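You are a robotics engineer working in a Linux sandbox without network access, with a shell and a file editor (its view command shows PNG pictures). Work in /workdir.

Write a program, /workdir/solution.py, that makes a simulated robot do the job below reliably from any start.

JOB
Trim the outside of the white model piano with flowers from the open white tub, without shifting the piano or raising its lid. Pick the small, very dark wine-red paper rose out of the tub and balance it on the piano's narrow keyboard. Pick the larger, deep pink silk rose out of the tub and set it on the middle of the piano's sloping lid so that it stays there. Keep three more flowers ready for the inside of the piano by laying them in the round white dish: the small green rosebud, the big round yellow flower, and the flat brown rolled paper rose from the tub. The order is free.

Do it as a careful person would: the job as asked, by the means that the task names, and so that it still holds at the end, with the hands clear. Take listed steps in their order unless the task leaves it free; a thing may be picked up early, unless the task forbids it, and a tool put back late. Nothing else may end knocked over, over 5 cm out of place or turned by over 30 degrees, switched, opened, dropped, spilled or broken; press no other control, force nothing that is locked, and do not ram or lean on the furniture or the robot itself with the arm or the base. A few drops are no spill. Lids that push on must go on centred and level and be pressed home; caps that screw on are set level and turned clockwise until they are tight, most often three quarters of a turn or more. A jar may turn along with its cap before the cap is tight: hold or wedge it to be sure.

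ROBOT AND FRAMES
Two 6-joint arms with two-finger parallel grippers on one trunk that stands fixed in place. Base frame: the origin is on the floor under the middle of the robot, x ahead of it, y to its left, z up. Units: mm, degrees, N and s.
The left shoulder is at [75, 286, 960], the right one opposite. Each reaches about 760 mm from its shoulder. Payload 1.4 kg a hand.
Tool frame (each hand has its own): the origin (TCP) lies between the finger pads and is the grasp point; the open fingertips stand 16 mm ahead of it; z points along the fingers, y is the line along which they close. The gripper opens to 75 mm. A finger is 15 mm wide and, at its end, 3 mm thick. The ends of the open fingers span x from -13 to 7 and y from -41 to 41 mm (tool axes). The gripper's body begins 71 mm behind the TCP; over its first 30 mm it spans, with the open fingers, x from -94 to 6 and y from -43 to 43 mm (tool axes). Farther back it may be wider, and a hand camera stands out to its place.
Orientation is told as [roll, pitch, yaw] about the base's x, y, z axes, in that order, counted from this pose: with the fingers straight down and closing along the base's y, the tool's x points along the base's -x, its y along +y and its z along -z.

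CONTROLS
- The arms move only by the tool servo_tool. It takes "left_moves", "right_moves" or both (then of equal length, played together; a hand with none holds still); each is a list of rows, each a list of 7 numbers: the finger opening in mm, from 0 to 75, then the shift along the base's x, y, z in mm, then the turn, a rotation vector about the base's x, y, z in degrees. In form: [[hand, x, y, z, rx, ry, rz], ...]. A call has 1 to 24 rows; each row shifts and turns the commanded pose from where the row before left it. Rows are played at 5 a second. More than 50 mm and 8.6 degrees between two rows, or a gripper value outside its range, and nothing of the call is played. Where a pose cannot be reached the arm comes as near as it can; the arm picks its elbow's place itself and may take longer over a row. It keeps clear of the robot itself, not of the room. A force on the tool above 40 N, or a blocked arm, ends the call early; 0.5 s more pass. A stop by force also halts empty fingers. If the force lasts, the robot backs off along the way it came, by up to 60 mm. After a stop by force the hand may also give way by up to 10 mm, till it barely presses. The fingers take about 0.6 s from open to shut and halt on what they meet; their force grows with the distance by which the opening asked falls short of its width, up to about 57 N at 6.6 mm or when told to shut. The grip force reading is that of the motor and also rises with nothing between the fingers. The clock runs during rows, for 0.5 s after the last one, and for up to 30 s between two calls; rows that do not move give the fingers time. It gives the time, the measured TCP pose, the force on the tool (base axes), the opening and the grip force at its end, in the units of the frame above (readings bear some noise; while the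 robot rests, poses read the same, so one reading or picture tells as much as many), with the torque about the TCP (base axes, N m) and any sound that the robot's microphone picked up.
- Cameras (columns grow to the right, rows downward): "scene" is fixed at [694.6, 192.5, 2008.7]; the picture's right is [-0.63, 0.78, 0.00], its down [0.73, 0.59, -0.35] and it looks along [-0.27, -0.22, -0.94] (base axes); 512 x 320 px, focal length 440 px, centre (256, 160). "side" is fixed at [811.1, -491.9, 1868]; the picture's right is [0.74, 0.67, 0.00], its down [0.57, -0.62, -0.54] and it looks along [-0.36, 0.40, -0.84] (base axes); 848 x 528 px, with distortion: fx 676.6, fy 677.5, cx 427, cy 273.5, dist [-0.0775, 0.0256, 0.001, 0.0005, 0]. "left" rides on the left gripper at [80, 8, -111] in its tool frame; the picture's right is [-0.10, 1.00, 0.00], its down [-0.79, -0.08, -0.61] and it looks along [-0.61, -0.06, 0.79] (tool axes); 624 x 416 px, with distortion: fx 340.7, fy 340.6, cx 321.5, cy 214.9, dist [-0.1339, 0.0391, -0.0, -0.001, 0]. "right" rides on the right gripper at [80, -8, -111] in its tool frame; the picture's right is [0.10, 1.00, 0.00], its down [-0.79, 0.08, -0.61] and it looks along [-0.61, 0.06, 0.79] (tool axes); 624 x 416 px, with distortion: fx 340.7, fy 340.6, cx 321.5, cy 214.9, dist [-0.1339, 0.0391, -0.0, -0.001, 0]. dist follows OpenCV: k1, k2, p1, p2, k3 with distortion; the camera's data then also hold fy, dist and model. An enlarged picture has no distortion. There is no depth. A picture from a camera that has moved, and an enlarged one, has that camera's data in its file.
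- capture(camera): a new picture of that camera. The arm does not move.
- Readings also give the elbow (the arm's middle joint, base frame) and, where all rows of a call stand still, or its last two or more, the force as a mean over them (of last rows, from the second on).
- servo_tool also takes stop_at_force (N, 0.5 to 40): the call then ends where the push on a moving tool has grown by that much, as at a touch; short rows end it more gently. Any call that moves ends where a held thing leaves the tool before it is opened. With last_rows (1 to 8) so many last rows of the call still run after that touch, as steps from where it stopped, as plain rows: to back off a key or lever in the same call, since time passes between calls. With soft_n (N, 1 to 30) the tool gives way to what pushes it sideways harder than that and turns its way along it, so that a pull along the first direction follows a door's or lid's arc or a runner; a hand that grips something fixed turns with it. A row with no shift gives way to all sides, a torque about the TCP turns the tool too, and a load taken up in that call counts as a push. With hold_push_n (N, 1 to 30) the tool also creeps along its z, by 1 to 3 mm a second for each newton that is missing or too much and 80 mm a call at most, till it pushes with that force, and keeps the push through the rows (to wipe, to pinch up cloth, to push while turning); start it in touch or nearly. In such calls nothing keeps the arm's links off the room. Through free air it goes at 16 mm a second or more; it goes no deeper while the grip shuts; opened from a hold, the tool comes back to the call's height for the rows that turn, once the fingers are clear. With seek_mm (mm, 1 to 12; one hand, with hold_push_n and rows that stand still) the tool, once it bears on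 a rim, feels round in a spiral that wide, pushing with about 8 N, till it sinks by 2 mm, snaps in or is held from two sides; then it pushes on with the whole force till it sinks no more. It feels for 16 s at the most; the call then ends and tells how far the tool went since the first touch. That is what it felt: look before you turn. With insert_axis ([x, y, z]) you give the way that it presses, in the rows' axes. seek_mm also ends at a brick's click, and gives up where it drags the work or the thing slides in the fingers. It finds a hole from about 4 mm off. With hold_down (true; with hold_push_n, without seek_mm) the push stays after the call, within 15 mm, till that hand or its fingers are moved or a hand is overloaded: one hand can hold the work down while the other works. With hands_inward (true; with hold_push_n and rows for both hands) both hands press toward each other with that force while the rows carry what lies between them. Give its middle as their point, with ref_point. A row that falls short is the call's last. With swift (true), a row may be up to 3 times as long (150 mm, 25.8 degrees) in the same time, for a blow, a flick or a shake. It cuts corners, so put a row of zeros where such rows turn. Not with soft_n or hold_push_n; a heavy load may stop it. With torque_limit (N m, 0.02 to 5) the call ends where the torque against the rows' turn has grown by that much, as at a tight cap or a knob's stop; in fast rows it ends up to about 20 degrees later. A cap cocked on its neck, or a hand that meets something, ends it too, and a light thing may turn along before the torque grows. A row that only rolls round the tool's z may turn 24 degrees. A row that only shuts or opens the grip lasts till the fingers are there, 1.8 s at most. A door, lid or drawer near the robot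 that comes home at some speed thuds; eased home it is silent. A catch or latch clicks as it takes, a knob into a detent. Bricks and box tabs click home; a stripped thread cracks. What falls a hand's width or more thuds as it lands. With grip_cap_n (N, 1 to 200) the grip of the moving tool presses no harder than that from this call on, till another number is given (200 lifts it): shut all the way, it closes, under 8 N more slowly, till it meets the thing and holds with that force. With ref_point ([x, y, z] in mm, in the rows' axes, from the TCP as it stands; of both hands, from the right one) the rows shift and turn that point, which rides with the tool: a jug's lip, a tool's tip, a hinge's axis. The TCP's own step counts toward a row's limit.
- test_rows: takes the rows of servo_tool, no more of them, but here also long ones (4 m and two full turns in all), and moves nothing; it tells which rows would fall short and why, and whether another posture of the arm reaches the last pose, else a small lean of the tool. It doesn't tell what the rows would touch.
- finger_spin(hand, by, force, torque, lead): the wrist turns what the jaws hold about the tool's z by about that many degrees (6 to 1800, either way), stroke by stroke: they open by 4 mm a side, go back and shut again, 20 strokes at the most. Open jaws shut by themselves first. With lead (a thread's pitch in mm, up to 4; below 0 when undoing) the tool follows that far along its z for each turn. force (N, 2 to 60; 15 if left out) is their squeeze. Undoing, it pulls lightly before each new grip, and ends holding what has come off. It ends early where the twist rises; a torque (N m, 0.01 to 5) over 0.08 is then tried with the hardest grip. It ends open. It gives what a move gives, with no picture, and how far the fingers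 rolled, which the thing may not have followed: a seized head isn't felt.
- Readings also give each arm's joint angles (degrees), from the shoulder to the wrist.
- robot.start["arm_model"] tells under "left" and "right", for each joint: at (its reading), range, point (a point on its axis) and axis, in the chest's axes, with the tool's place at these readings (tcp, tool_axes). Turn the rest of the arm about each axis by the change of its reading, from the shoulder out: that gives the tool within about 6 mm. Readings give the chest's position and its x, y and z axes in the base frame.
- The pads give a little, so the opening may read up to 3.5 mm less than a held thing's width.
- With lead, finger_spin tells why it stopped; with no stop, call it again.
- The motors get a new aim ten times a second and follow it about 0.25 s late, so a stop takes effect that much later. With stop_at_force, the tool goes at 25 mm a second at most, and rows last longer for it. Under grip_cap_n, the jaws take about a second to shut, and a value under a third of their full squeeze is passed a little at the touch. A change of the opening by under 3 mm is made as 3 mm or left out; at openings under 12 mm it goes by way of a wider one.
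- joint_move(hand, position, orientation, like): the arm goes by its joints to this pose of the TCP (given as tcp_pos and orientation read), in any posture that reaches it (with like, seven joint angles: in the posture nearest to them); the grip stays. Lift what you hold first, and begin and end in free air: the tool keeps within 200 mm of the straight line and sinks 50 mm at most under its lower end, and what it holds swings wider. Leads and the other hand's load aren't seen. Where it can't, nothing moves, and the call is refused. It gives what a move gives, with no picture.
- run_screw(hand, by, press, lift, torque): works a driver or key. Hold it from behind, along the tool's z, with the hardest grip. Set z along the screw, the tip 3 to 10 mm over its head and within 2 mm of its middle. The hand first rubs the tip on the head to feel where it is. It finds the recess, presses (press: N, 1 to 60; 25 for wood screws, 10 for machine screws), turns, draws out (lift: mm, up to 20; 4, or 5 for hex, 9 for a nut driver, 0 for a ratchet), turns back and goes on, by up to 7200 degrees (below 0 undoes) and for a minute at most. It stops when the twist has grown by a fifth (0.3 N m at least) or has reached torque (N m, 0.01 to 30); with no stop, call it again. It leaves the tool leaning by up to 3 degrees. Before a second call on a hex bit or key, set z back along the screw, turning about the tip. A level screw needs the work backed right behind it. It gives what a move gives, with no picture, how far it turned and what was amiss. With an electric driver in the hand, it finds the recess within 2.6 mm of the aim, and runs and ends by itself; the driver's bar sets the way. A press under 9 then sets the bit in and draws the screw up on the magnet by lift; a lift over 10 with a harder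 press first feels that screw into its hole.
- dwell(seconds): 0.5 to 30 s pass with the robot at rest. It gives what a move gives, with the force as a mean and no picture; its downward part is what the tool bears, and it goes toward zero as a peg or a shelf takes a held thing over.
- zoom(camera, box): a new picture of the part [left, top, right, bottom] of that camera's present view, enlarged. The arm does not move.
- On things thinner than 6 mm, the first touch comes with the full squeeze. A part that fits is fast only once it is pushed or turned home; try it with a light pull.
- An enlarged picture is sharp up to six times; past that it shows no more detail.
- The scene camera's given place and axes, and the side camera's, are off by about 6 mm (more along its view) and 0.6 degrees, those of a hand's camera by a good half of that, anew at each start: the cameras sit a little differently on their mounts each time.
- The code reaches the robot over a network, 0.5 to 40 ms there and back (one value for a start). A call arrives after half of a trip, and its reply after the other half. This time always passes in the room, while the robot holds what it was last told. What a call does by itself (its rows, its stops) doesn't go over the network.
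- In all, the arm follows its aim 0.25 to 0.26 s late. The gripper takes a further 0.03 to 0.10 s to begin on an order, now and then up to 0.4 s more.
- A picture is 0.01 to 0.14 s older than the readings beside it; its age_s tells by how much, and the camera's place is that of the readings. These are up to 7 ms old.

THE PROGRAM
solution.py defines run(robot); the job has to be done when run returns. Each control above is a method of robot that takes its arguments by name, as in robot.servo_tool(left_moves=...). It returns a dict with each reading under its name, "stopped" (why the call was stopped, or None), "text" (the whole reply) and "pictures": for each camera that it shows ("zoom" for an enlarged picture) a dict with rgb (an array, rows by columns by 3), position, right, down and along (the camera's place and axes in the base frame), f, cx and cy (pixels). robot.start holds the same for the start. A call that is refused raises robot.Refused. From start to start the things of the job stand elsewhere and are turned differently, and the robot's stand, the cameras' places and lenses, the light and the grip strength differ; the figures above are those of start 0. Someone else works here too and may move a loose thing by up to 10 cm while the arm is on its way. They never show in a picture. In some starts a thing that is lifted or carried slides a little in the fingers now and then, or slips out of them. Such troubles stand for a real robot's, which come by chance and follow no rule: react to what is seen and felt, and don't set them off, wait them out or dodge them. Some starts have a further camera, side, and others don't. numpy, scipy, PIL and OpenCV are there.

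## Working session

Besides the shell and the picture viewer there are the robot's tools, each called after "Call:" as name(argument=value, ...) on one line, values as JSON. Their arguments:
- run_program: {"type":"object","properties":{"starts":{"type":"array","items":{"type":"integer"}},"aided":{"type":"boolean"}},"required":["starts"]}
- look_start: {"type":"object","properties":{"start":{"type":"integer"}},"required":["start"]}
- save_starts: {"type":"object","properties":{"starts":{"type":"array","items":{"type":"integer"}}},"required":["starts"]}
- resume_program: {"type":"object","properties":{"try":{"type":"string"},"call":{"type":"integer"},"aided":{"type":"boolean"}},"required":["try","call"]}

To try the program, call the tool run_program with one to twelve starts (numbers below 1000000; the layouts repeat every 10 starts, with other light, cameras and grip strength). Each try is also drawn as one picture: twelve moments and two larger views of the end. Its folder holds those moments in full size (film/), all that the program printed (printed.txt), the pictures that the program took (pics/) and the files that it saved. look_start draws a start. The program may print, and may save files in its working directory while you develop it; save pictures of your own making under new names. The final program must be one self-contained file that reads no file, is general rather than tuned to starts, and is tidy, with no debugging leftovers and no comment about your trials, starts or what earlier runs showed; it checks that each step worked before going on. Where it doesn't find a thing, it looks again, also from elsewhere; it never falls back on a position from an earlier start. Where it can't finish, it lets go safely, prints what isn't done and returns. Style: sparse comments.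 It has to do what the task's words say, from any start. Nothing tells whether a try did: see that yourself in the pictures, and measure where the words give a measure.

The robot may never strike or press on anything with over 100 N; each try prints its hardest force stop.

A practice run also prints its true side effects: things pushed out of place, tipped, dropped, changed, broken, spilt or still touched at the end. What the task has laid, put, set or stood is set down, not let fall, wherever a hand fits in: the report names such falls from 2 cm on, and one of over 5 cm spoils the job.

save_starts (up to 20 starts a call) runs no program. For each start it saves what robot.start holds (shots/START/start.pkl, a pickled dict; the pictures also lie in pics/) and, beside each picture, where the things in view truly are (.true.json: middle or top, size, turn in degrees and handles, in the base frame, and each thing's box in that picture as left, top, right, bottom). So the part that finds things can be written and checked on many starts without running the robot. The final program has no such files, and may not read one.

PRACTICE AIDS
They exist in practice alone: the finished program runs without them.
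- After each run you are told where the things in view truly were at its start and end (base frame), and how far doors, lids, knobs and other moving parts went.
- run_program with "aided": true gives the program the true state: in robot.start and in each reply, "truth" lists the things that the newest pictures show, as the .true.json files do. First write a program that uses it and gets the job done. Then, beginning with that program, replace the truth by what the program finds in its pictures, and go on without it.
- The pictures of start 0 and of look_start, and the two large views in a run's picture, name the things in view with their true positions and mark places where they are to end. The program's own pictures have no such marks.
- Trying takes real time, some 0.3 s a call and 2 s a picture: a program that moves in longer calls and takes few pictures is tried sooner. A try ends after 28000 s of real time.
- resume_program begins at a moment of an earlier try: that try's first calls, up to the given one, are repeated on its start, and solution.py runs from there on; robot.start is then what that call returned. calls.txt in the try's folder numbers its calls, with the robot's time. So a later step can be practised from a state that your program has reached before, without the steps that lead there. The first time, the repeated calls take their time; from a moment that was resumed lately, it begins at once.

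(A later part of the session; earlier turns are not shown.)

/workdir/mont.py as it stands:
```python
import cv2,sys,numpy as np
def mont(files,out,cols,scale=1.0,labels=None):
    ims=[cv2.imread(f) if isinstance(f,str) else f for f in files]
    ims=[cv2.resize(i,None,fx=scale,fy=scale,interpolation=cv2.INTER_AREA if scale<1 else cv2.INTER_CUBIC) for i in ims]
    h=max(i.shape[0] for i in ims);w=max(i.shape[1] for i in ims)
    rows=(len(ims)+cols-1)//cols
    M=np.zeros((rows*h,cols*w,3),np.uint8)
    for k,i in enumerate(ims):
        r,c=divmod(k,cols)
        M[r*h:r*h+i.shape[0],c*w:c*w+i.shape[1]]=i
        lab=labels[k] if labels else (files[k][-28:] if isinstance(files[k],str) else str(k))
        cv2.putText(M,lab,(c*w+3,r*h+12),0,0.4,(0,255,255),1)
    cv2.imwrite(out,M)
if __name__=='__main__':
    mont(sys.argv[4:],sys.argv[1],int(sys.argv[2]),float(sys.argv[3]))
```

```bash
cd /workdir; ls -R runs/002_start0 | head -80; cat runs/002_start0/calls.txt | cut -c1-250; cut -c1-330 runs/002_start0/printed.txt | head -40
```

```text
runs/002_start0:
calls.txt
film
film.png
log.pkl
pics
printed.txt
solution.py

runs/002_start0/film:
00_0s.png
01_0s.png
02_5s.png
03_5s.png
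04_5s.png
05_5s.png
06_10s.png
07_10s.png
08_10s.png
09_10s.png
10_10s.png
11_10s.png

runs/002_start0/pics:
000_left.json
000_left.png
000_right.json
000_right.png
000_scene.json
000_scene.png
000_side.json
000_side.png
001_zoom.json
001_zoom.png
002_zoom.json
002_zoom.png
003_zoom.json
003_zoom.png
004_zoom.json
004_zoom.png
005_zoom.json
005_zoom.png
008_zoom.json
008_zoom.png
011_zoom.json
011_zoom.png
013_zoom.json
013_zoom.png
015_zoom.json
015_zoom.png
019_zoom.json
019_zoom.png
1 0.1 s zoom
2 0.1 s zoom
3 0.1 s zoom
4 0.2 s zoom
5 0.2 s zoom
6 2.7 s servo_tool
7 4.5 s servo_tool
8 4.6 s zoom
9 5.3 s servo_tool
10 5.3 s zoom
11 6.6 s servo_tool
12 6.6 s zoom
13 8.0 s servo_tool
14 8.0 s zoom
15 9.5 s servo_tool
16 10.4 s servo_tool
17 10.5 s zoom
['Refused', 'start']
zoom scene [170, 130, 330, 320] (320, 512, 3) {'position': array([ 694.6,  192.5, 2008.7]), 'right': array([-0.6281,  0.7782,  0.    ]), 'down': array([ 0.7296,  0.5889, -0.3478]), 'along': array([-0.2706, -0.2184, -0.9376]), 'f': 740.4, 'cx': 266.1, 'cy': 50.5, 'age_s': 0.027} 0.43
zoom scene [225, 210, 310, 320] (320, 512, 3) {'position': array([ 694.6,  192.5, 2008.7]), 'right': array([-0.6281,  0.7782,  0.    ]), 'down': array([ 0.7296,  0.5889, -0.3478]), 'along': array([-0.2706, -0.2184, -0.9376]), 'f': 1278.8, 'cx': 222.5, 'cy': -145.5, 'age_s': 0.047} 0.37
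zoom side [465, 240, 630, 350] (527, 848, 3) {'position': array([ 811.1, -491.9, 1868. ]), 'right': array([0.7397, 0.6729, 0.    ]), 'down': array([ 0.5653, -0.6215, -0.5424]), 'along': array([-0.365 ,  0.4013, -0.8401]), 'f': 3219.9, 'cx': -153.1, 'cy': 160.7, 'age_s': 0.034} 0.61
zoom right [0, 0, 624, 416] (414, 624, 3) {'position': array([ 222.3, -151.4, 1112.3]), 'right': array([-0.099 ,  0.9951,  0.0046]), 'down': array([0.7742, 0.0742, 0.6286]), 'along': array([ 0.6252,  0.0657, -0.7778]), 'f': 300.0, 'cx': 320.3, 'cy': 213.8, 'age_s': 0.024} 0.39
zoom right [200, 130, 440, 290] (414, 624, 3) {'position': array([ 222.3, -151.4, 1112.3]), 'right': array([-0.099 ,  0.9951,  0.0046]), 'down': array([0.7742, 0.0742, 0.6286]), 'along': array([ 0.6252,  0.0657, -0.7778]), 'f': 859.5, 'cx': 315.6, 'cy': 219.7, 'age_s': 0.044} 0.35
go left [260, 300, 1000] [0, 0, 0] -> [262.3, 301.0, 998.7] [0.3, 0.0, 0.2] [3.5, -0.2, 1.9] None [] 1.6
clock: 2.7
left_tcp_pos: [262.3, 301.0, 998.7]
left_orientation: [0.3, 0.0, 0.2]
left_ft_force: [3.5, -0.2, 1.9]
left_mean force: [3.2, -0.38, 1.68]
left_moment: [0.07, -0.01, 0.05]
left_opening: 75.0
left_gripper_force: 0.0
left_joint angles: [0.0, -5.5, 0.0, 105.6, 79.9, 90.3, 0.2]
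left_elbow: [55.0, 299.9, 1223.0]
right_tcp_pos: [306.2, -141.5, 1002.0]
right_orientation: [0.3, -1.1, 0.0]
right_ft_force: [-0.2, 0.2, -0.1]
right_mean force: [-0.06, 0.26, 0.26]
right_moment: [0.01, 0.01, 0.0]
right_opening: 75.0
right_gripper_force: 0.0
right_joint angles: [28.8, 12.0, 0.0, 86.1, 80.8, 90.2, 28.8]
right_elbow: [126.1, -264.0, 1217.9]
left joints allow a turn about the tool's z of: [120.0, -120.0]
chest position: [0.2, -0.0, 960.1]
chest axes: [[1.0, 0.0, 0.0], [0.0, 1.0, 0.0], [0.0, 0.0, 1.0]]
go right [560, -100, 900] [0, 0, 0] -> [450.4, -116.8, 945.5] [0.3, -1.1, 0.0] [5.3, 2.5, 2.6] None [] 1.17
zoom right [200, 0, 440, 200] (414, 624, 3) {'position': array([ 366.5, -126.5, 1055.8]), 'right': array([-0.0979,  0.9952,  0.0038]), 'down': array([0.7743, 0.0738, 0.6285]), 'along': array([ 0.6251,  0.0644, -0.7778]), 'f': 654.4, 'cx': 314.4, 'cy': 442.3, 'age_s': 0.039} 0.43
go right [500, 57, 950] [0, 0, 30] -> [447.7, -110.8, 944.1] [0.3, -1.1, 1.1] [1.7, 0.5, 0.8] None [] 0.5
zoom right [160, 0, 480, 213] (414, 624, 3) {'position': array([ 364. , -122.2, 1054.4]), 'right': array([-0.1179,  0.993 ,  0.0038]), 'down': array([0.7735, 0.0894, 0.6274]), 'along': array([ 0.6227,  0.077 , -0.7786]), 'f': 609.9, 'cx': 314.0, 'cy': 417.1, 'age_s': 0.042} 0.43
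go right [483, 47, 900] [0, 0, 30] -> [429.7, -119.6, 890.7] [0.0, -0.4, 1.6] [2.5, 1.3, -0.4] None [] 0.82
zoom right [160, 0, 480, 213] (414, 624, 3) {'position': array([ 347.4, -130.9, 1001.8]), 'right': array([-1.256e-01,  9.921e-01,  3.000e-04]), 'down': array([0.7799, 0.0985, 0.6181]), 'along': array([ 0.6132,  0.0778, -0.7861]), 'f': 609.9, 'cx': 314.0, 'cy': 417.1, 'age_s': 0.044} 0.4
go right [480, 45, 870] [0, 0, 30] -> [426.9, -121.3, 864.4] [0.1, -0.6, 1.8] [3.6, 2.2, 0.7] None [] 0.81
zoom right [160, 60, 480, 273] (414, 624, 3) {'position': array([ 344.1, -133.1,  975.4]), 'right': array([-0.1298,  0.9915,  0.0017]), 'down': array([0.7773, 0.1006, 0.621 ]), 'along': array([ 0.6156,  0.0818, -0.7838]), 'f': 627.7, 'cx': 314.2, 'cy': 302.7, 'age_s': 0.021} 0.37
go right [480, 45, 950] [0, 0, 30] -> [425.4, -122.0, 937.4] [-0.1, -0.1, 1.8] [-0.9, -0.2, -2.2] None [] 0.93
go right [620, 140, 950] [0, 0, 30] -> [449.6, -107.6, 948.3] [0.6, -1.7, 1.8] [-3.9, -3.0, -1.2] None [] 0.63
zoom right [120, 0, 520, 266] (414, 624, 3) {'position': array([ 364.9, -120.5, 1057.7]), 'right': array([-0.1291,  0.9916,  0.0078]), 'down': array([0.7653, 0.0946, 0.6367]), 'along': array([ 0.6306,  0.0881, -0.771 ]), 'f': 484.5, 'cx': 313.3, 'cy': 336.5, 'age_s': 0.024} 0.57
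```

```bash
cd /workdir; python3 -c "
import pickle
L=pickle.load(open('runs/002_start0/log.pkl','rb'))
print(L[6]['text']); print([k for k in L[6]]); print(L[0]['text'], list(L[0])); print(L[8]['text'][:400])
"; python3 mont.py v/a.png 2 1 runs/002_start0/pics/00{3,5,8}_zoom.png runs/002_start0/pics/015_zoom.png
```

```text
clock: 4.5
left_tcp_pos: [262.3, 301.0, 998.6]
left_orientation: [0.3, 0.0, 0.2]
left_ft_force: [1.5, -0.5, 1.1]
left_moment: [0.1, -0.01, 0.06]
left_opening: 75.0
left_gripper_force: 0.0
left_joint angles: [0.0, -5.5, 0.0, 105.6, 79.9, 90.3, 0.2]
left_elbow: [55.0, 299.9, 1223.0]
right_tcp_pos: [450.4, -116.8, 945.5]
right_orientation: [0.3, -1.1, 0.0]
right_ft_force: [5.3, 2.5, 2.6]
right_moment: [0.02, 0.07, 0.0]
right_opening: 75.0
right_gripper_force: 0.1
right_joint angles: [22.9, 49.5, 0.0, 41.6, 87.8, 90.2, 22.9]
right_elbow: [262.9, -213.9, 1131.1]
right hand out of reach, approached as far as the arm can: row 6 (row 6: joint 4 at its end (1 is at the shoulder); short by 8.0 mm and 0.0 degrees)
right joints allow a turn about the tool's z of: [90.0, -10.0]
chest position: [0.2, -0.0, 960.1]
chest axes: [[1.0, 0.0, 0.0], [0.0, 1.0, 0.0], [0.0, 0.0, 1.0]]
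['stopped', 'text', 'clock', 'left_tcp_pos', 'left_orientation', 'left_ft_force', 'left_moment', 'left_opening', 'left_gripper_force', 'left_joint angles', 'left_elbow', 'right_tcp_pos', 'right_orientation', 'right_ft_force', 'right_moment', 'right_opening', 'right_gripper_force', 'right_joint angles', 'right_elbow', 'right hand out of reach, approached as far as the arm can', "right joints allow a turn about the tool's z of", 'chest position', 'chest axes', 'truth', 'pictures']
1.68 times; it has an f, cx and cy of its own ['stopped', 'text', '1.68 times; it has an f, cx and cy of its own', 'truth', 'pictures']
clock: 5.3
left_tcp_pos: [262.2, 301.0, 998.6]
left_orientation: [0.3, 0.0, 0.2]
left_ft_force: [3.2, -0.9, 1.1]
left_moment: [0.09, -0.01, 0.05]
left_opening: 75.0
left_gripper_force: 0.1
left_joint angles: [0.0, -5.5, 0.0, 105.6, 79.9, 90.3, 0.2]
left_elbow: [54.0, 300.0, 1222.9]
right_tcp_pos: [447.7, -110.8, 944.1]
right_orientation: [0.3, -1.1, 1.1]
right_ft_force: [1.7, 0.5, 0.8]
right_momen
```

View /workdir/v/a.png

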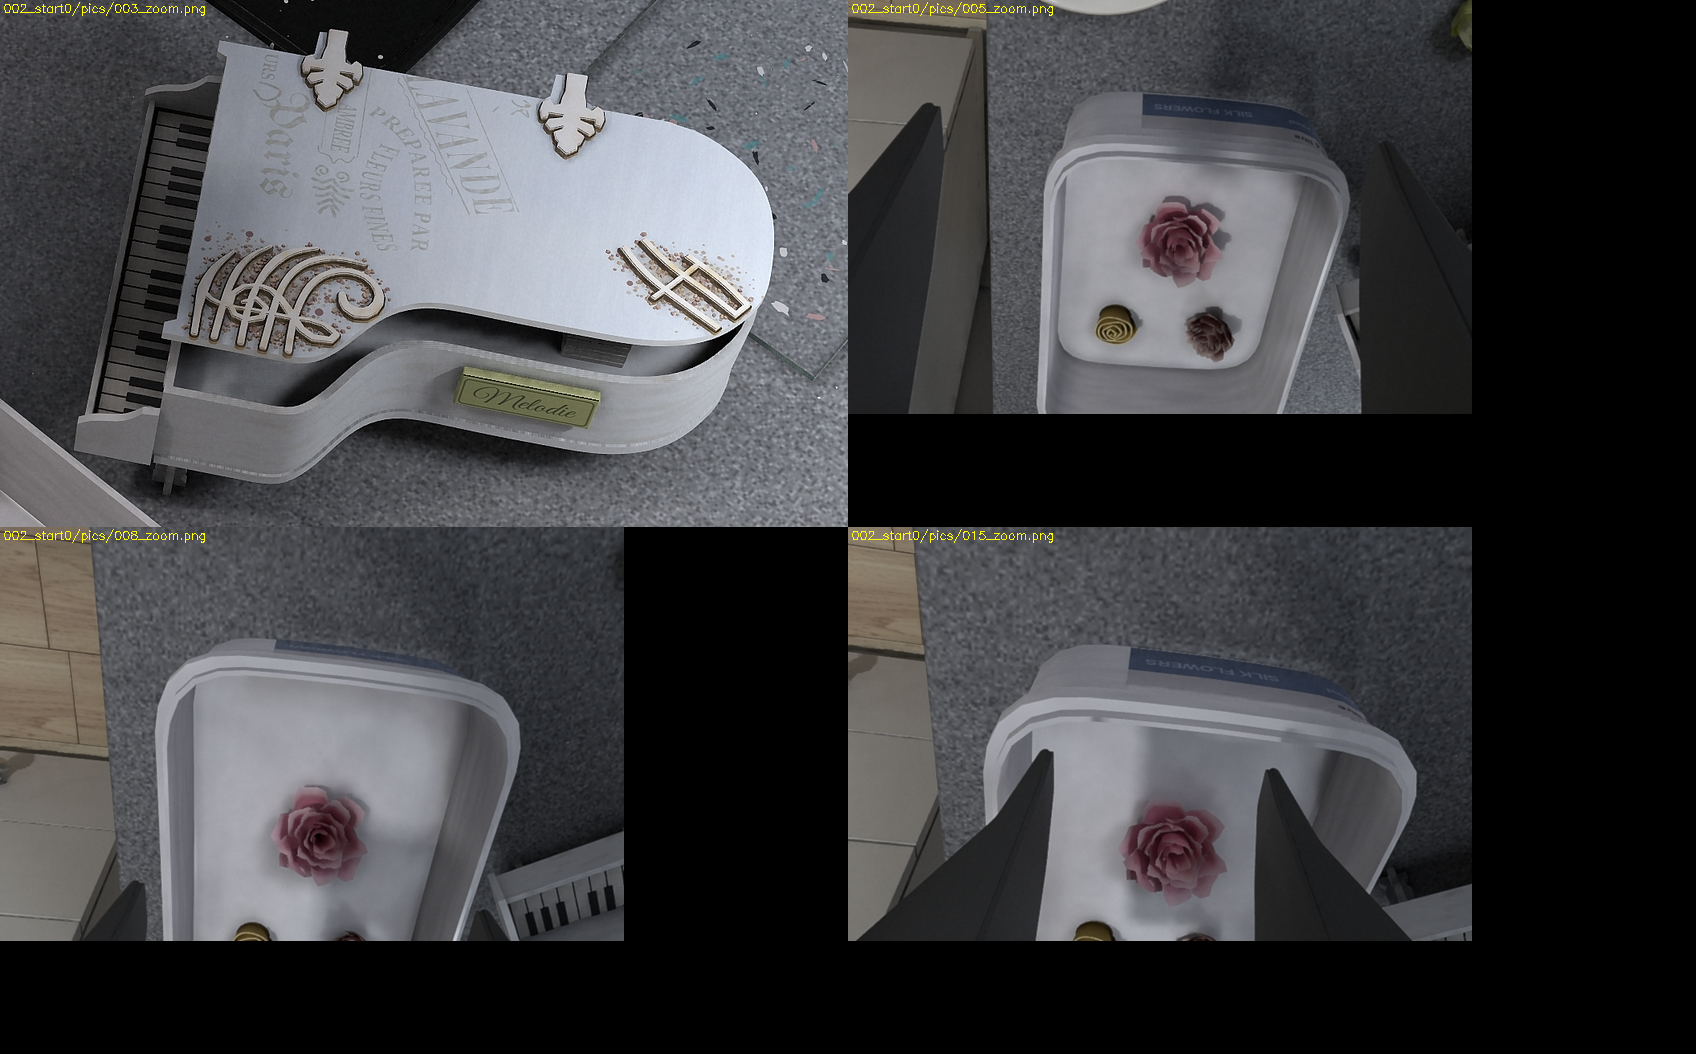

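```bash
cd /workdir; cat > kin.py <<'E'
import numpy as np,pickle
from scipy.spatial.transform import Rotation as Rot
from scipy.optimize import least_squares
R0=np.diag([-1.,1,-1])
def rv(v): return Rot.from_rotvec(v,degrees=True).as_matrix()
class Arm:
    def __init__(s,start,h):
        m=start['arm_model'][h]; idx=[0,1,3,4,5,6]
        C=np.array(start['chest axes']).T; c=np.array(start['chest position'])
        s.at=np.array(m['at'])[idx]; s.rng=np.array(m['range'])[idx]
        s.pt=np.array(m['point'])[idx]@C.T+c; s.ax=np.array(m['axis'])[idx]@C.T
        s.ax/=np.linalg.norm(s.ax,axis=1)[:,None]
        s.tcp=C@np.array(m['tcp'])+c; s.R=C@np.array(m['tool_axes']).T
    def fk(s,q):
        R=np.eye(3);t=np.zeros(3)
        for a,p,d in zip(s.ax,s.pt,np.array(q)-s.at):
            Ri=rv(a*d); t=R@(p-Ri@p)+t; R=R@Ri
        return R@s.tcp+t,R@s.R
    def ik(s,p,R,q0=None,margin=2):
        def f(q):
            a,B=s.fk(q); return np.r_[a-p,200*Rot.from_matrix(B@R.T).as_rotvec()]
        q0=np.clip(s.at if q0 is None else q0,s.rng[:,0]+margin+.1,s.rng[:,1]-margin-.1)
        r=least_squares(f,q0,bounds=(s.rng[:,0]+margin,s.rng[:,1]-margin))
        return r.x,np.linalg.norm(r.fun)
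def ori(yaw,tilt,roll=0):
    return rv([0,0,yaw])@rv([0,-tilt,0])@rv([roll,0,0])@R0
if __name__=='__main__':
    st=pickle.load(open('shots/0/start.pkl','rb'))
    for h in('right','left'):
        A=Arm(st,h)
        for name,p,yaws in [('wine',[584,-74,772],[0,20]),('wine+',[584,-74,850],[0,20]),('wine++',[584,-74,920],[0,20]),('rolled',[584,-127,772],[0,20]),('pink',[510,-100,775],[0,20]),('key',[483,47,832],[30]),('key+',[483,47,900],[30]),('key5',[483,97,832],[30]),('key9',[483,-3,832],[30]),('lid',[592,135,890],[-20,0,30,45]),('lid5',[592,185,890],[-20,0,30,45]),('lid+',[592,135,950],[-20,0,30,45]),('yel',[387,122,775],[0,30,50]),('dish',[280,-111,780],[0,30])]:
            out=[]
            for y in yaws:
                ok=[t for t in range(-10,75,5) if A.ik(np.array(p),ori(y,t))[1]<1]
                out.append((y,(min(ok),max(ok)) if ok else None))
            print(h,name,p,out)
E
python3 kin.py
```

```text
right wine [584, -74, 772] [(0, (20, 70)), (20, (20, 70))]
right wine+ [584, -74, 850] [(0, (25, 70)), (20, (25, 70))]
right wine++ [584, -74, 920] [(0, (30, 70)), (20, (30, 70))]
right rolled [584, -127, 772] [(0, (15, 70)), (20, (15, 70))]
right pink [510, -100, 775] [(0, (0, 70)), (20, (5, 70))]
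right key [483, 47, 832] [(30, (20, 70))]
right key+ [483, 47, 900] [(30, (25, 70))]
right key5 [483, 97, 832] [(30, (25, 70))]
right key9 [483, -3, 832] [(30, (10, 70))]
right lid [592, 135, 890] [(-20, None), (0, (65, 70)), (30, (55, 70)), (45, (55, 70))]
right lid5 [592, 185, 890] [(-20, None), (0, None), (30, (65, 70)), (45, (65, 70))]
right lid+ [592, 135, 950] [(-20, None), (0, (70, 70)), (30, (60, 70)), (45, (60, 70))]
right yel [387, 122, 775] [(0, (15, 70)), (30, (15, 70)), (50, (15, 70))]
right dish [280, -111, 780] [(0, (-10, 70)), (30, (-10, 55))]
left wine [584, -74, 772] [(0, (45, 70)), (20, (65, 70))]
left wine+ [584, -74, 850] [(0, (50, 70)), (20, (65, 70))]
left wine++ [584, -74, 920] [(0, (55, 70)), (20, (70, 70))]
left rolled [584, -127, 772] [(0, (60, 70)), (20, None)]
left pink [510, -100, 775] [(0, (35, 70)), (20, (50, 70))]
left key [483, 47, 832] [(30, (0, 70))]
left key+ [483, 47, 900] [(30, (10, 70))]
left key5 [483, 97, 832] [(30, (-10, 70))]
left key9 [483, -3, 832] [(30, (10, 70))]
left lid [592, 135, 890] [(-20, (25, 70)), (0, (25, 70)), (30, (30, 70)), (45, (40, 70))]
left lid5 [592, 185, 890] [(-20, (20, 70)), (0, (20, 70)), (30, (25, 70)), (45, (30, 70))]
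left lid+ [592, 135, 950] [(-20, (30, 70)), (0, (30, 70)), (30, (35, 70)), (45, (50, 70))]
left yel [387, 122, 775] [(0, (-10, 70)), (30, (-10, 70)), (50, (-10, 65))]
left dish [280, -111, 780] [(0, (-10, 70)), (30, (-10, 55))]
```

```bash
cd /workdir; cat > devlib.py <<'E'
import numpy as np, pickle, time
from scipy.spatial.transform import Rotation as Rot
from kin import *
def pose(r,h):
    return np.array(r[h+'_tcp_pos'],float), Rot.from_euler('xyz',r[h+'_orientation'],degrees=True).as_matrix()@R0
class Dev:
    def __init__(s,robot):
        s.robot=robot; s.r=robot.start; s.log=[]
        s.cmd={h:pose(s.r,h) for h in ('left','right')}
        s.op={h:75 for h in s.cmd}
        s.arm={h:Arm(s.r,h) for h in s.cmd}
    def go(s,h,p,R,op=None,step=30,still=2,**kw):
        if op is not None: s.op[h]=op
        op=s.op[h]
        p0,Rc=s.cmd[h]
        d=np.array(p)-p0; w=Rot.from_matrix(R@Rc.T).as_rotvec(degrees=True)
        n=int(max(1,np.ceil(np.linalg.norm(d)/step),np.ceil(np.linalg.norm(w)/7)))
        rows=[[op,*(d/n),*(w/n)]]*n+[[op,0,0,0,0,0,0]]*still
        while rows:
            s.r=r=s.robot.servo_tool(**{h+'_moves':[list(map(float,x)) for x in rows[:24]]},**kw); rows=rows[24:]
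        s.cmd[h]=(np.array(p,float),R)
        a,B=pose(r,h)
        extra=[k for k in r if 'reach' in k]
        print('go',h,np.round(p),'err',np.round(a-p,1),np.round(Rot.from_matrix(B@R.T).as_rotvec(degrees=True),1),'F',r[h+'_ft_force'],'op',r[h+'_opening'],r[h+'_gripper_force'],r['stopped'],[r[k] for k in extra])
        return r
    def shot(s,c,box=None,tag=None):
        z=s.robot.zoom(camera=c,box=box) if box else s.robot.capture(camera=c)
        p=z['pictures']['zoom' if box else c]
        s.log.append(dict(cam=c,box=box,pic=p,tag=tag,r={k:v for k,v in s.r.items() if k not in('pictures','text')},cmd=dict(s.cmd),truth=z.get('truth')))
        return p
    def save(s): pickle.dump(dict(start=s.robot.start,log=s.log),open('log.pkl','wb'))
def project(c,P):
    d=np.asarray(P,float)-c['position']; z=d@c['along']
    return np.stack([c['f']*(d@c['right'])/z+c['cx'],c['f']*(d@c['down'])/z+c['cy']],-1)
E
cat > solution.py <<'E'
import sys; sys.path.insert(0,'/workdir')
from devlib import *
def run(robot):
    D=Dev(robot)
    D.go('left',[230,450,1000],ori(30,0)); D.go('right',[200,-450,1000],ori(-30,0))
    sc=D.shot('scene',tag='map')
    for x in (300,450,600,750):
        for y in (-130,20,170,320):
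            u,v=project(sc,[x,y,760])
            k=sc['f']/np.linalg.norm(sc['position']-[x,y,760])
            h=105*k
            b=[int(max(0,u-1.6*h)),int(max(0,v-h)),int(min(512,u+1.6*h)),int(min(320,v+h))]
            if b[2]-b[0]>20 and b[3]-b[1]>20: D.shot('scene',b,tag='map')
    def at(h,p,yaw,t,roll=0):
        R=ori(yaw,t,roll)
        if D.arm[h].ik(np.array(p,float),R,margin=3)[1]>1: print('skip',p,yaw,t); return
        D.go(h,p,R); D.shot(h,tag='cal'); D.shot(h,[156,0,468,208],tag='calz')
    for a in [([300,-200,950],0,0),([330,-100,900],0,0),([330,-100,850],0,0),([350,0,850],30,5),([350,0,900],30,15),([380,50,860],40,25),([380,50,930],40,25),([430,20,930],30,25),([470,40,900],30,30),([483,47,870],30,25),([483,47,920],30,35),([500,-100,920],0,25),([510,-100,860],0,15),([510,-100,860],20,25),([510,-100,900],-20,25),([570,-100,900],0,35),([584,-74,860],0,30),([584,-127,860],0,30),([450,-100,900],0,20),([330,-100,900],0,0),([330,-100,900],50,0),([330,-100,900],-30,0),([330,-100,900],0,25),([330,-100,900],0,0,20),([330,-100,900],0,0)]:
        at('right',*a)
    D.go('right',[250,-400,1000],ori(-20,0))
    for a in [([300,200,950],0,0),([330,100,900],0,0),([330,100,850],0,0),([350,0,850],-30,5),([350,0,900],-30,15),([380,-50,900],-40,25),([380,50,930],0,25),([430,20,930],30,25),([470,40,900],30,20),([483,47,870],30,15),([483,47,930],30,25),([500,100,960],0,25),([550,135,960],0,30),([592,135,940],0,35),([592,135,930],-20,35),([592,135,950],20,40),([500,100,960],-20,25),([500,-50,950],-40,40),([510,-100,900],-40,40),([330,100,900],0,0),([330,100,900],50,0),([330,100,900],-50,0),([330,100,900],0,25),([330,100,900],0,0,20),([330,100,900],0,0)]:
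        at('left',*a)
    D.save()
E
```

```text
(no output)
```

Call:
run_program(starts=[0], aided=true)

```text
start 0: the program ran to its end; ended at 106 s after 169 calls; force stops 0; side effects: none; picture: runs/003_start0/film.png
truly, at the start (base frame, mm): wine-red paper rose middle [584.0, -74.0, 775.0], turned -90.0 degrees; piano keyboard top [483.0, 47.0, 821.0], turned -60.0 degrees; pink silk rose middle [510.0, -100.0, 778.0], turned -90.0 degrees; piano lid top top [592.0, 135.0, 873.0], turned -60.0 degrees; green rosebud middle [377.0, 18.0, 773.0], turned -36.0 degrees; trinket dish middle [329.0, -153.0, 772.0], turned -173.0 degrees; yellow ranunculus middle [309.0, 85.0, 775.0], turned -179.0 degrees; rolled paper rose middle [584.0, -127.0, 771.0], turned -90.0 degrees; tall support block middle [520.0, 68.0, 853.0], turned -60.0 degrees; flower tub middle [530.0, -100.0, 789.0], turned -90.0 degrees; black tub lid middle [380.0, 260.0, 762.0], turned -90.0 degrees; piano lid middle [564.0, 113.0, 873.0], turned to 11.9 degrees (shut 12.0, open 96.0); model piano middle [570.0, 100.0, 808.0], turned -60.0 degrees; tall support block middle [625.0, 129.0, 853.0], turned -60.0 degrees
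truly, at the end (base frame, mm): wine-red paper rose middle [584.0, -74.0, 775.0], turned -90.0 degrees; piano keyboard top [486.0, 47.0, 821.0], turned -59.0 degrees; pink silk rose middle [510.0, -100.0, 778.0], turned -90.0 degrees; piano lid top top [593.0, 137.0, 873.0], turned -59.0 degrees; green rosebud middle [377.0, 18.0, 773.0], turned -36.0 degrees; trinket dish middle [329.0, -153.0, 772.0], turned -173.0 degrees; yellow ranunculus middle [359.0, 95.0, 775.0], turned 180.0 degrees; rolled paper rose middle [584.0, -127.0, 771.0], turned -90.0 degrees; tall support block middle [523.0, 69.0, 853.0], turned -59.0 degrees; black tub lid middle [380.0, 260.0, 762.0], turned -90.0 degrees; piano lid middle [566.0, 114.0, 873.0], turned to 11.9 degrees (shut 12.0, open 96.0); model piano middle [572.0, 102.0, 808.0], turned -59.0 degrees; flower tub middle [530.0, -100.0, 789.0], turned -90.0 degrees; tall support block middle [627.0, 131.0, 853.0], turned -59.0 degrees; glass mixing mat middle [613.0, 318.0, 762.0], turned -90.0 degrees
truly, parts that move: piano lid turns from 12 (shut) to 96 (open) degrees: 11.9 at the start, 11.9 to 11.9 on the way, 11.9 at the end
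F [-3.3, 3.0, -3.8] op 75.0 0.0 None []
go left [300 200 950] err [-3.   1.5  0.4] [-0.2  0.5 -0.2] F [-2.7, 1.7, -1.9] op 75.0 0.0 None []
go left [330 100 900] err [-2.7  2.2  2.1] [-0.2  0.7 -0.1] F [-4.0, 2.5, -1.1] op 75.0 0.1 None []
go left [330 100 850] err [ 1.1 -0.8  5.1] [-0.8 -0.2 -0.1] F [1.0, -0.3, 1.9] op 75.0 0.1 None []
go left [350   0 850] err [0.2 1.1 2.8] [-0.6 -0.2  0.6] F [-3.6, 3.3, -2.1] op 75.0 0.1 None []
go left [350   0 900] err [ 1.8  0.5 -1.9] [0.1 0.4 0.1] F [2.7, -2.3, 0.5] op 75.0 0.0 None []
go left [380 -50 900] err [-0.7  5.3  1.6] [0.2 0.4 1. ] F [-2.2, 4.1, -0.4] op 75.0 0.2 None []
go left [380  50 930] err [ 2.1 -3.4 -2. ] [-0.5  0.1 -0.5] F [3.2, -3.3, -0.5] op 75.0 0.0 None []
go left [430  20 930] err [-2.4 -0.5  3.3] [-0.3  0.1 -0.4] F [-4.8, 3.4, -1.8] op 75.0 0.0 None []
go left [470  40 900] err [-2.4  2.   3.3] [0.2 0.  0.5] F [-3.9, 3.3, -0.7] op 75.0 0.0 None []
go left [483  47 870] err [-2.2  1.1  3.9] [ 0.2 -0.3  0.4] F [-2.3, 1.3, 0.6] op 75.0 0.0 None []
go left [483  47 930] err [ 1.   1.3 -8.6] [0.2 1.1 0. ] F [1.2, -0.1, -0.6] op 75.0 0.0 None []
go left [500 100 960] err [-1.2 -1.1 -7.1] [0.6 1.1 0.3] F [3.4, -2.2, 0.4] op 75.0 0.0 None []
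go left [550 135 960] err [-3.5  0.7  3.3] [-0.   0.3  0.4] F [-5.9, 1.9, -1.5] op 75.0 0.0 None []
go left [592 135 940] err [-3.8 -1.6  2.8] [-0.2  0.6 -0.1] F [-5.8, 1.3, -1.9] op 75.0 0.0 None []
go left [592 135 930] err [-0.5 -0.8 -7. ] [0.1 0.8 0.3] F [6.2, -2.0, 1.6] op 75.0 0.1 None []
go left [592 135 950] err [0.9 2.1 3.8] [-0.2 -0.3 -0.4] F [-8.2, 4.4, -3.5] op 75.0 0.1 None []
go left [500 100 960] err [ 5.2  2.6 -3.7] [-0.  -0.3  0.7] F [6.0, -2.5, 1.1] op 75.0 0.1 None []
go left [500 -50 950] err [-1.6  3.6  1. ] [0.1 0.5 0.8] F [-4.4, 4.8, -0.7] op 75.0 0.0 None []
go left [ 510 -100  900] err [-0.2  3.3  3.9] [0.1 0.2 0. ] F [-4.9, 4.6, -0.6] op 75.0 0.0 None []
go left [330 100 900] err [ 2.4 -0.6 -3.3] [ 0.4  0.2 -0.5] F [2.9, -3.0, 0.2] op 75.0 0.0 None []
go left [330 100 900] err [-0.6 -0.5 -3.2] [ 0.5  0.5 -0.7] F [3.1, -3.0, -0.5] op 75.0 0.1 None []
go left [330 100 900] err [0.7 1.5 0.1] [-0.  -0.1  0.7] F [-0.2, 0.4, 0.2] op 75.0 0.1 None []
go left [330 100 900] err [ 0.4  0.8 -1.6] [ 0.4  0.6 -0. ] F [2.7, -1.8, 0.6] op 75.0 0.1 None []
go left [330 100 900] err [-0.8  1.   1.3] [ 0.3 -0.3 -0.5] F [-4.1, 3.2, -0.7] op 75.0 0.0 None []
go left [330 100 900] err [-0.1 -0.4 -2.2] [ 0.6  0.2 -0. ] F [5.1, -4.1, 0.8] op 75.0 0.1 None []
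```

```bash
cd /workdir; python3 - <<'E'
import pickle,cv2
from mont import mont
L=pickle.load(open('runs/003_start0/log.pkl','rb'))['log']
last={}
for i,e in enumerate(L):
    for t in e['truth'] or []:
        if t['name'] in('model piano','yellow ranunculus'):
            if last.get(t['name'])!=t['centre']: print(i,e['cam'],e['r']['right_tcp_pos'],e['r']['left_tcp_pos'],t['name'],t['centre'])
            last[t['name']]=t['centre']
R=[i for i,e in enumerate(L) if e['tag']=='cal' and e['cam']=='right']
mont([L[i]['pic']['rgb'][...,::-1].copy() for i in R[:20]],'v/a.png',4,0.7,[str(i)+str(L[i]['r']['right_tcp_pos']) for i in R])
E
head -30 runs/003_start0/printed.txt | cut -c1-120
```

```text
0 scene [199.1, -448.7, 999.1] [227.7, 449.4, 1000.1] yellow ranunculus [309.0, 85.0, 775.0]
16 right [296.6, -202.4, 949.1] [227.8, 449.6, 1000.2] model piano [570.0, 100.0, 808.0]
34 right [481.6, 46.9, 878.0] [228.2, 449.8, 1000.5] model piano [572.0, 101.0, 808.0]
36 right [484.2, 46.0, 915.3] [228.2, 449.9, 1000.5] model piano [572.0, 102.0, 808.0]
70 left [249.2, -399.9, 998.7] [331.1, 99.2, 855.1] yellow ranunculus [359.0, 95.0, 775.0]
go left [ 230  450 1000] err [-2.4 -0.7  0. ] [0.1 0.4 0.1] F [-1.0, -2.3, -1.4] op 75.0 0.0 None []
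go right [ 200 -450 1000] err [-0.9  1.3 -0.9] [0.1 0.4 0.2] F [-0.8, 2.2, -1.7] op 75.0 0.1 None []
go right [ 300 -200  950] err [-3.4 -2.4 -0.9] [-0.1  0.1  0. ] F [-2.5, -0.8, -1.6] op 75.0 0.0 None []
go right [ 330 -100  900] err [-2.4 -4.1  1.8] [0.  0.1 0. ] F [-3.5, -2.5, -0.4] op 75.0 0.0 None []
go right [ 330 -100  850] err [2.4 0.3 4.5] [ 0.4 -0.5  0. ] F [1.5, -0.7, 1.0] op 75.0 0.0 None []
go right [350   0 850] err [ 0.5 -0.7  2.8] [ 0.4 -0.3 -0.5] F [-3.6, -5.2, -0.9] op 75.0 0.0 None []
go right [350   0 900] err [ 0.9 -0.8 -4. ] [-0.4  0.7  0. ] F [4.0, 5.4, 1.0] op 75.0 0.1 None []
go right [380  50 860] err [ 2.2 -2.   4.7] [ 0.2 -0.2 -0.8] F [-0.6, -1.4, -0.4] op 75.0 0.1 None []
go right [380  50 930] err [ 2.1 -2.4 -8.3] [-0.7  0.5 -0.7] F [1.1, -0.2, -1.0] op 75.0 0.1 None []
go right [430  20 930] err [-0.7  0.   3. ] [ 0.3 -0.4  0.4] F [-3.2, -2.9, -1.5] op 75.0 0.0 None []
go right [470  40 900] err [-4.   0.3  3.3] [0.  0.3 0.2] F [-5.9, -4.2, -0.6] op 75.0 0.0 None []
go right [483  47 870] err [-1.4 -0.1  8. ] [ 0.3 -0.7 -0. ] F [-5.2, -4.5, 0.5] op 75.0 0.1 None []
go right [483  47 920] err [ 1.2 -1.  -4.7] [-0.3  0.5 -0.4] F [5.6, 2.3, 1.8] op 75.0 0.1 None []
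go right [ 500 -100  920] err [-0.3  0.5 -7.8] [-0.3  0.6  0.5] F [3.0, 1.3, -0.5] op 75.0 0.1 None []
go right [ 510 -100  860] err [-0.5  1.1  4.9] [ 0.1 -0.7  0.1] F [0.0, 0.7, 0.7] op 75.0 0.0 None []
go right [ 510 -100  860] err [-0.6 -0.2 -5.2] [-0.4  0.7 -0.3] F [4.0, 2.7, -0.6] op 75.0 0.1 None []
go right [ 510 -100  900] err [ 0.4 -0.9  2.6] [ 0.2 -0.4  0.2] F [-4.3, -2.7, -1.0] op 75.0 0.0 None []
go right [ 570 -100  900] err [0.9 1.  7.3] [ 0.2 -0.6 -0.1] F [0.3, 0.6, 1.4] op 75.0 0.0 None []
go right [584 -74 860] err [ 1.8 -3.7  4.9] [-0.1 -0.3  0. ] F [-4.3, -2.6, 0.8] op 75.0 0.0 None []
go right [ 584 -127  860] err [-1.9 -1.6 -8.2] [-0.4  0.9 -0.1] F [0.5, 0.0, -1.5] op 75.0 0.0 None []
go right [ 450 -100  900] err [ 2.9 -0.7 -3.2] [-0.5 -0.   0.1] F [4.0, 1.8, 0.0] op 75.0 0.1 None []
go right [ 330 -100  900] err [ 3.1 -1.5 -3.2] [-0.5  0.2 -0.1] F [3.0, 0.5, -0.3] op 75.0 0.0 None []
go right [ 330 -100  900] err [ 1.1 -1.1  1.2] [ 0.  -0.1 -0.6] F [1.3, 0.3, 0.6] op 75.0 0.1 None []
go right [ 330 -100  900] err [-0.5  0.6 -2.2] [-0.3  0.5  0.5] F [0.7, 0.7, 0.1] op 75.0 0.1 None []
go right [ 330 -100  900] err [ 0.9  0.7 -1.4] [ 0.   0.5 -0.3] F [3.3, 1.6, 0.0] op 75.0 0.1 None []
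go right [ 330 -100  900] err [-0.8 -0.2  0.1] [-0.2 -0.1  0.1] F [-3.3, -1.3, -0.8] op 75.0 0.1 None []
go right [ 330 -100  900] err [ 0.  -0.9  1.3] [ 0.5 -0.2  0.2] F [-3.1, -1.8, 0.2] op 75.0 0.0 None []
go right [ 250 -400 1000] err [-1.2  0.3 -1.4] [-0.3  0.1  0.1] F [-3.3, 3.0, -3.8] op 75.0 0.0 None []
go left [300 200 950] err [-3.   1.5  0.4] [-0.2  0.5 -0.2] F [-2.7, 1.7, -1.9] op 75.0 0.0 None []
go left [330 100 900] err [-2.7  2.2  2.1] [-0.2  0.7 -0.1] F [-4.0, 2.5, -1.1] op 75.0 0.1 None []
```

View /workdir/v/a.png

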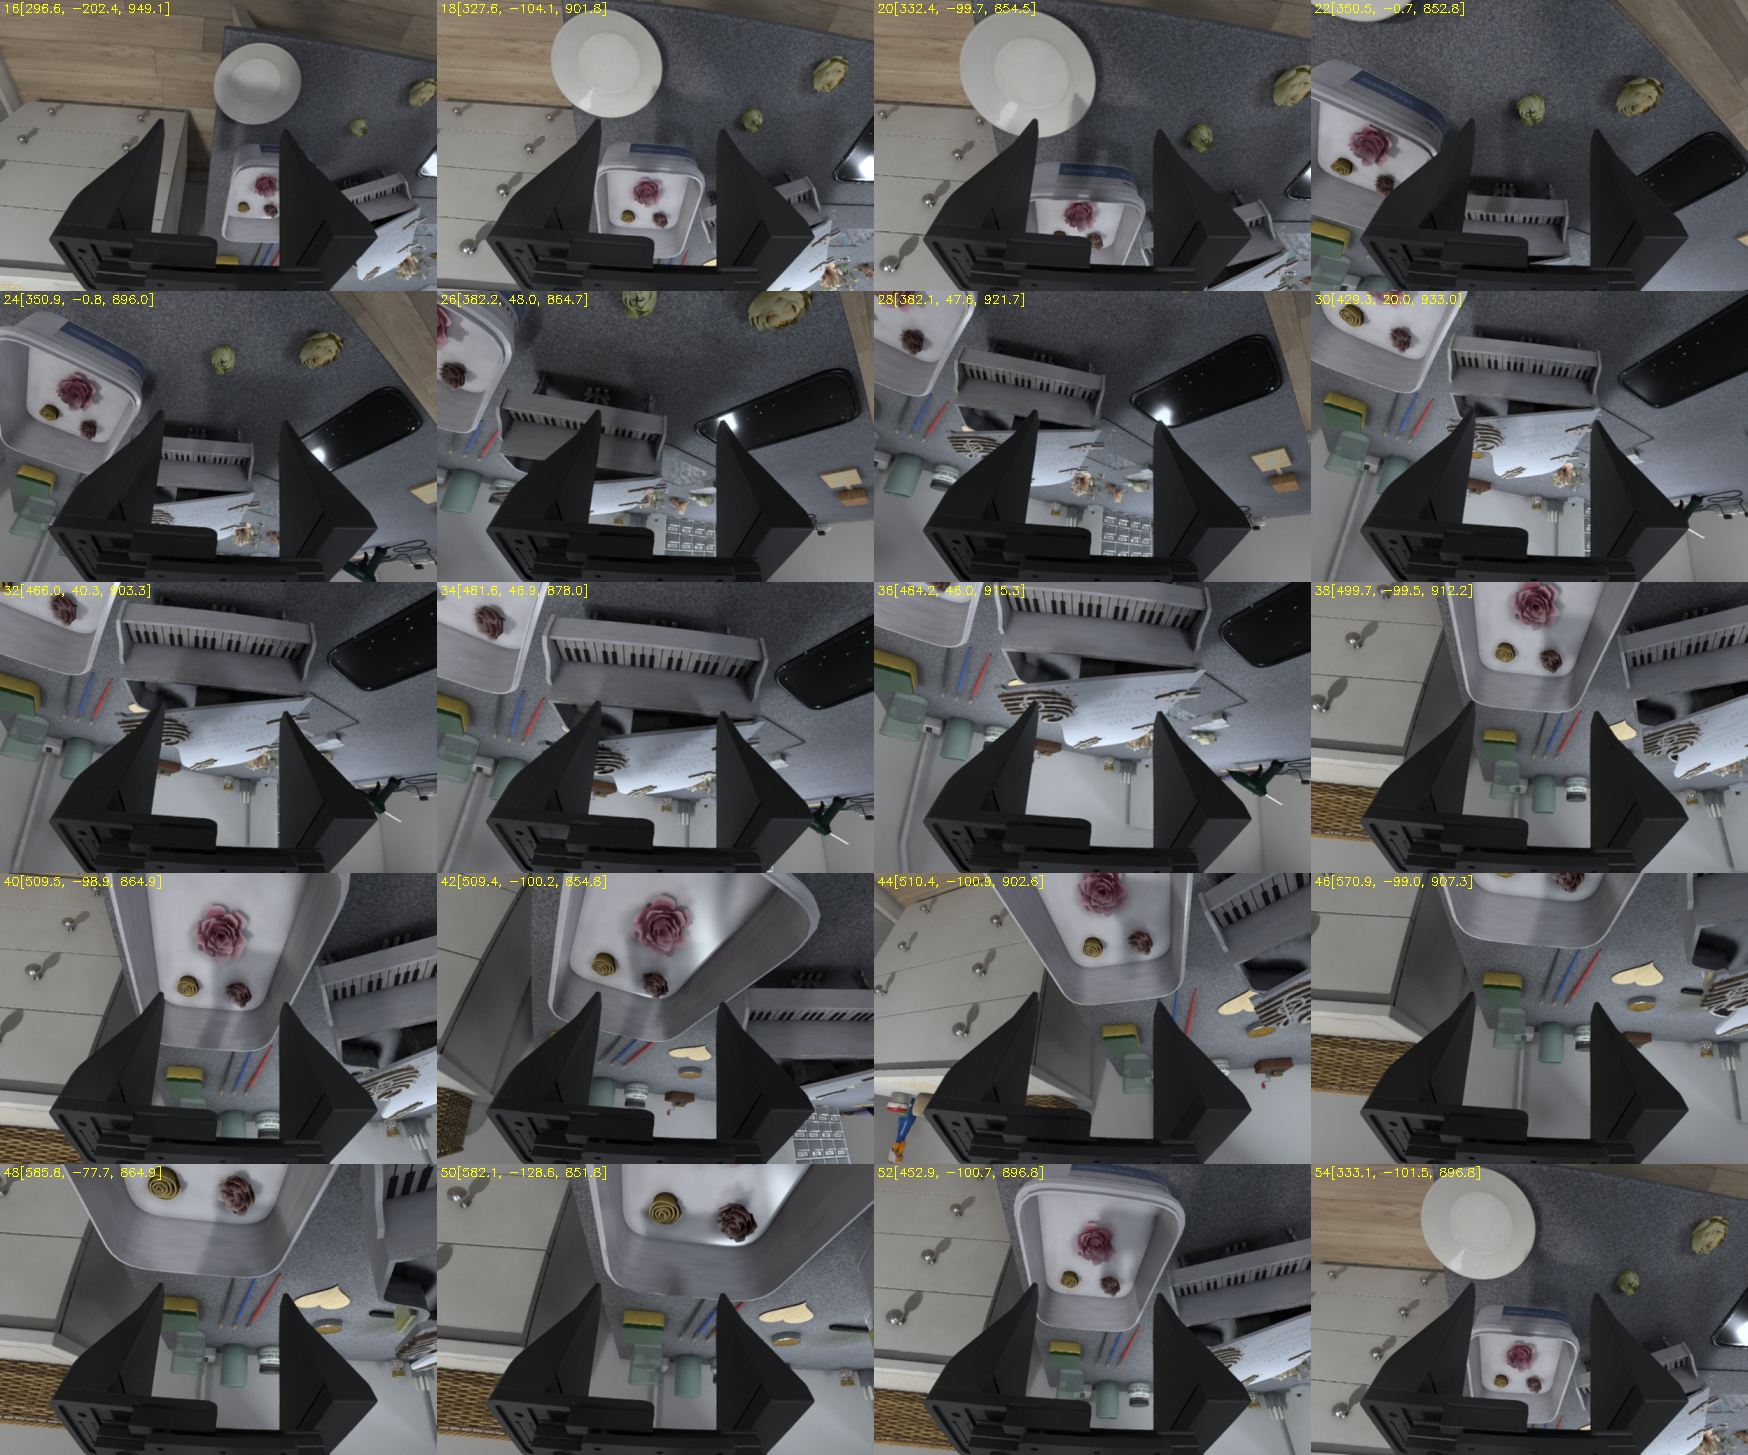

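```bash
cd /workdir; cat > ortho.py <<'E'
import numpy as np,cv2,pickle
def KRt(c):
    K=np.array([[c['f'],0,c['cx']],[0,c.get('fy',c['f']),c['cy']],[0,0,1.]])
    R=np.array([c['right'],c['down'],c['along']],float); u,_,v=np.linalg.svd(R); R=u@v
    return K,R,np.array(c['position'],float)
def warp(c,x0,y0,nx,ny,res,z,RC=None):
    K,R,C=KRt(c)
    if RC is not None: R,C=RC
    X,Y=np.meshgrid(x0+res*np.arange(nx),y0+res*np.arange(ny),indexing='ij')
    P=np.stack([X,Y,np.full_like(X,z)],-1)-C
    Q=P@R.T; zz=np.maximum(Q[...,2],1e-3); a=Q[...,0]/zz;b=Q[...,1]/zz
    ok=(Q[...,2]>10)&(a*a+b*b<2)
    if 'dist' in c:
        k1,k2,p1,p2,k3=c['dist']; r=a*a+b*b; g=1+k1*r+k2*r*r
        a,b=a*g+2*p1*a*b+p2*(r+2*a*a),b*g+p1*(r+2*b*b)+2*p2*a*b
    u=(K[0,0]*a+K[0,2]-.5).astype('f4');v=(K[1,1]*b+K[1,2]-.5).astype('f4')
    h,w=c['rgb'].shape[:2]
    ok&=(u>=0)&(u<=w-1)&(v>=0)&(v<=h-1)
    return cv2.remap(c['rgb'],u,v,cv2.INTER_LINEAR)*ok[...,None],ok
if __name__=='__main__':
    L=pickle.load(open('runs/003_start0/log.pkl','rb'))['log']
    M=np.zeros((1200,1400,3),'u1')
    for e in L:
        if e['tag']=='map':
            w,ok=warp(e['pic'],200,-250,1200,1400,.5,760); M[ok]=w[ok]; print(e['box'],e['pic']['f'])
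    cv2.imwrite('v/a.png',M[...,::-1])
    a,_=warp(L[24]['pic'],200,-250,1200,1400,.5,760)
    b,_=warp(L[25]['pic'],200,-250,1200,1400,.5,760)
    s=np.s_[200:500,350:700]
    cv2.imwrite('v/b.png',cv2.resize(np.clip(np.hstack([M[s],a[s],b[s]])[...,::-1]*2.,0,255).astype('u1'),None,fx=1.5,fy=1.5))
E
python3 ortho.py
```

```text
None 439.6
[200, 111, 309, 180] 2038.7
[238, 140, 349, 209] 2027.7
[278, 170, 391, 240] 1991.8
[321, 202, 434, 272] 1991.8
[167, 147, 279, 217] 2009.6
[205, 177, 320, 249] 1953.8
[246, 209, 362, 282] 1927.0
[290, 244, 405, 316] 1953.8
[132, 185, 246, 256] 1974.3
[170, 217, 287, 290] 1923.7
[212, 251, 330, 320] 1907.4
[257, 288, 374, 320] 1923.7
[96, 226, 210, 297] 1974.3
[135, 260, 252, 320] 1923.7
[177, 297, 295, 320] 1907.4
```

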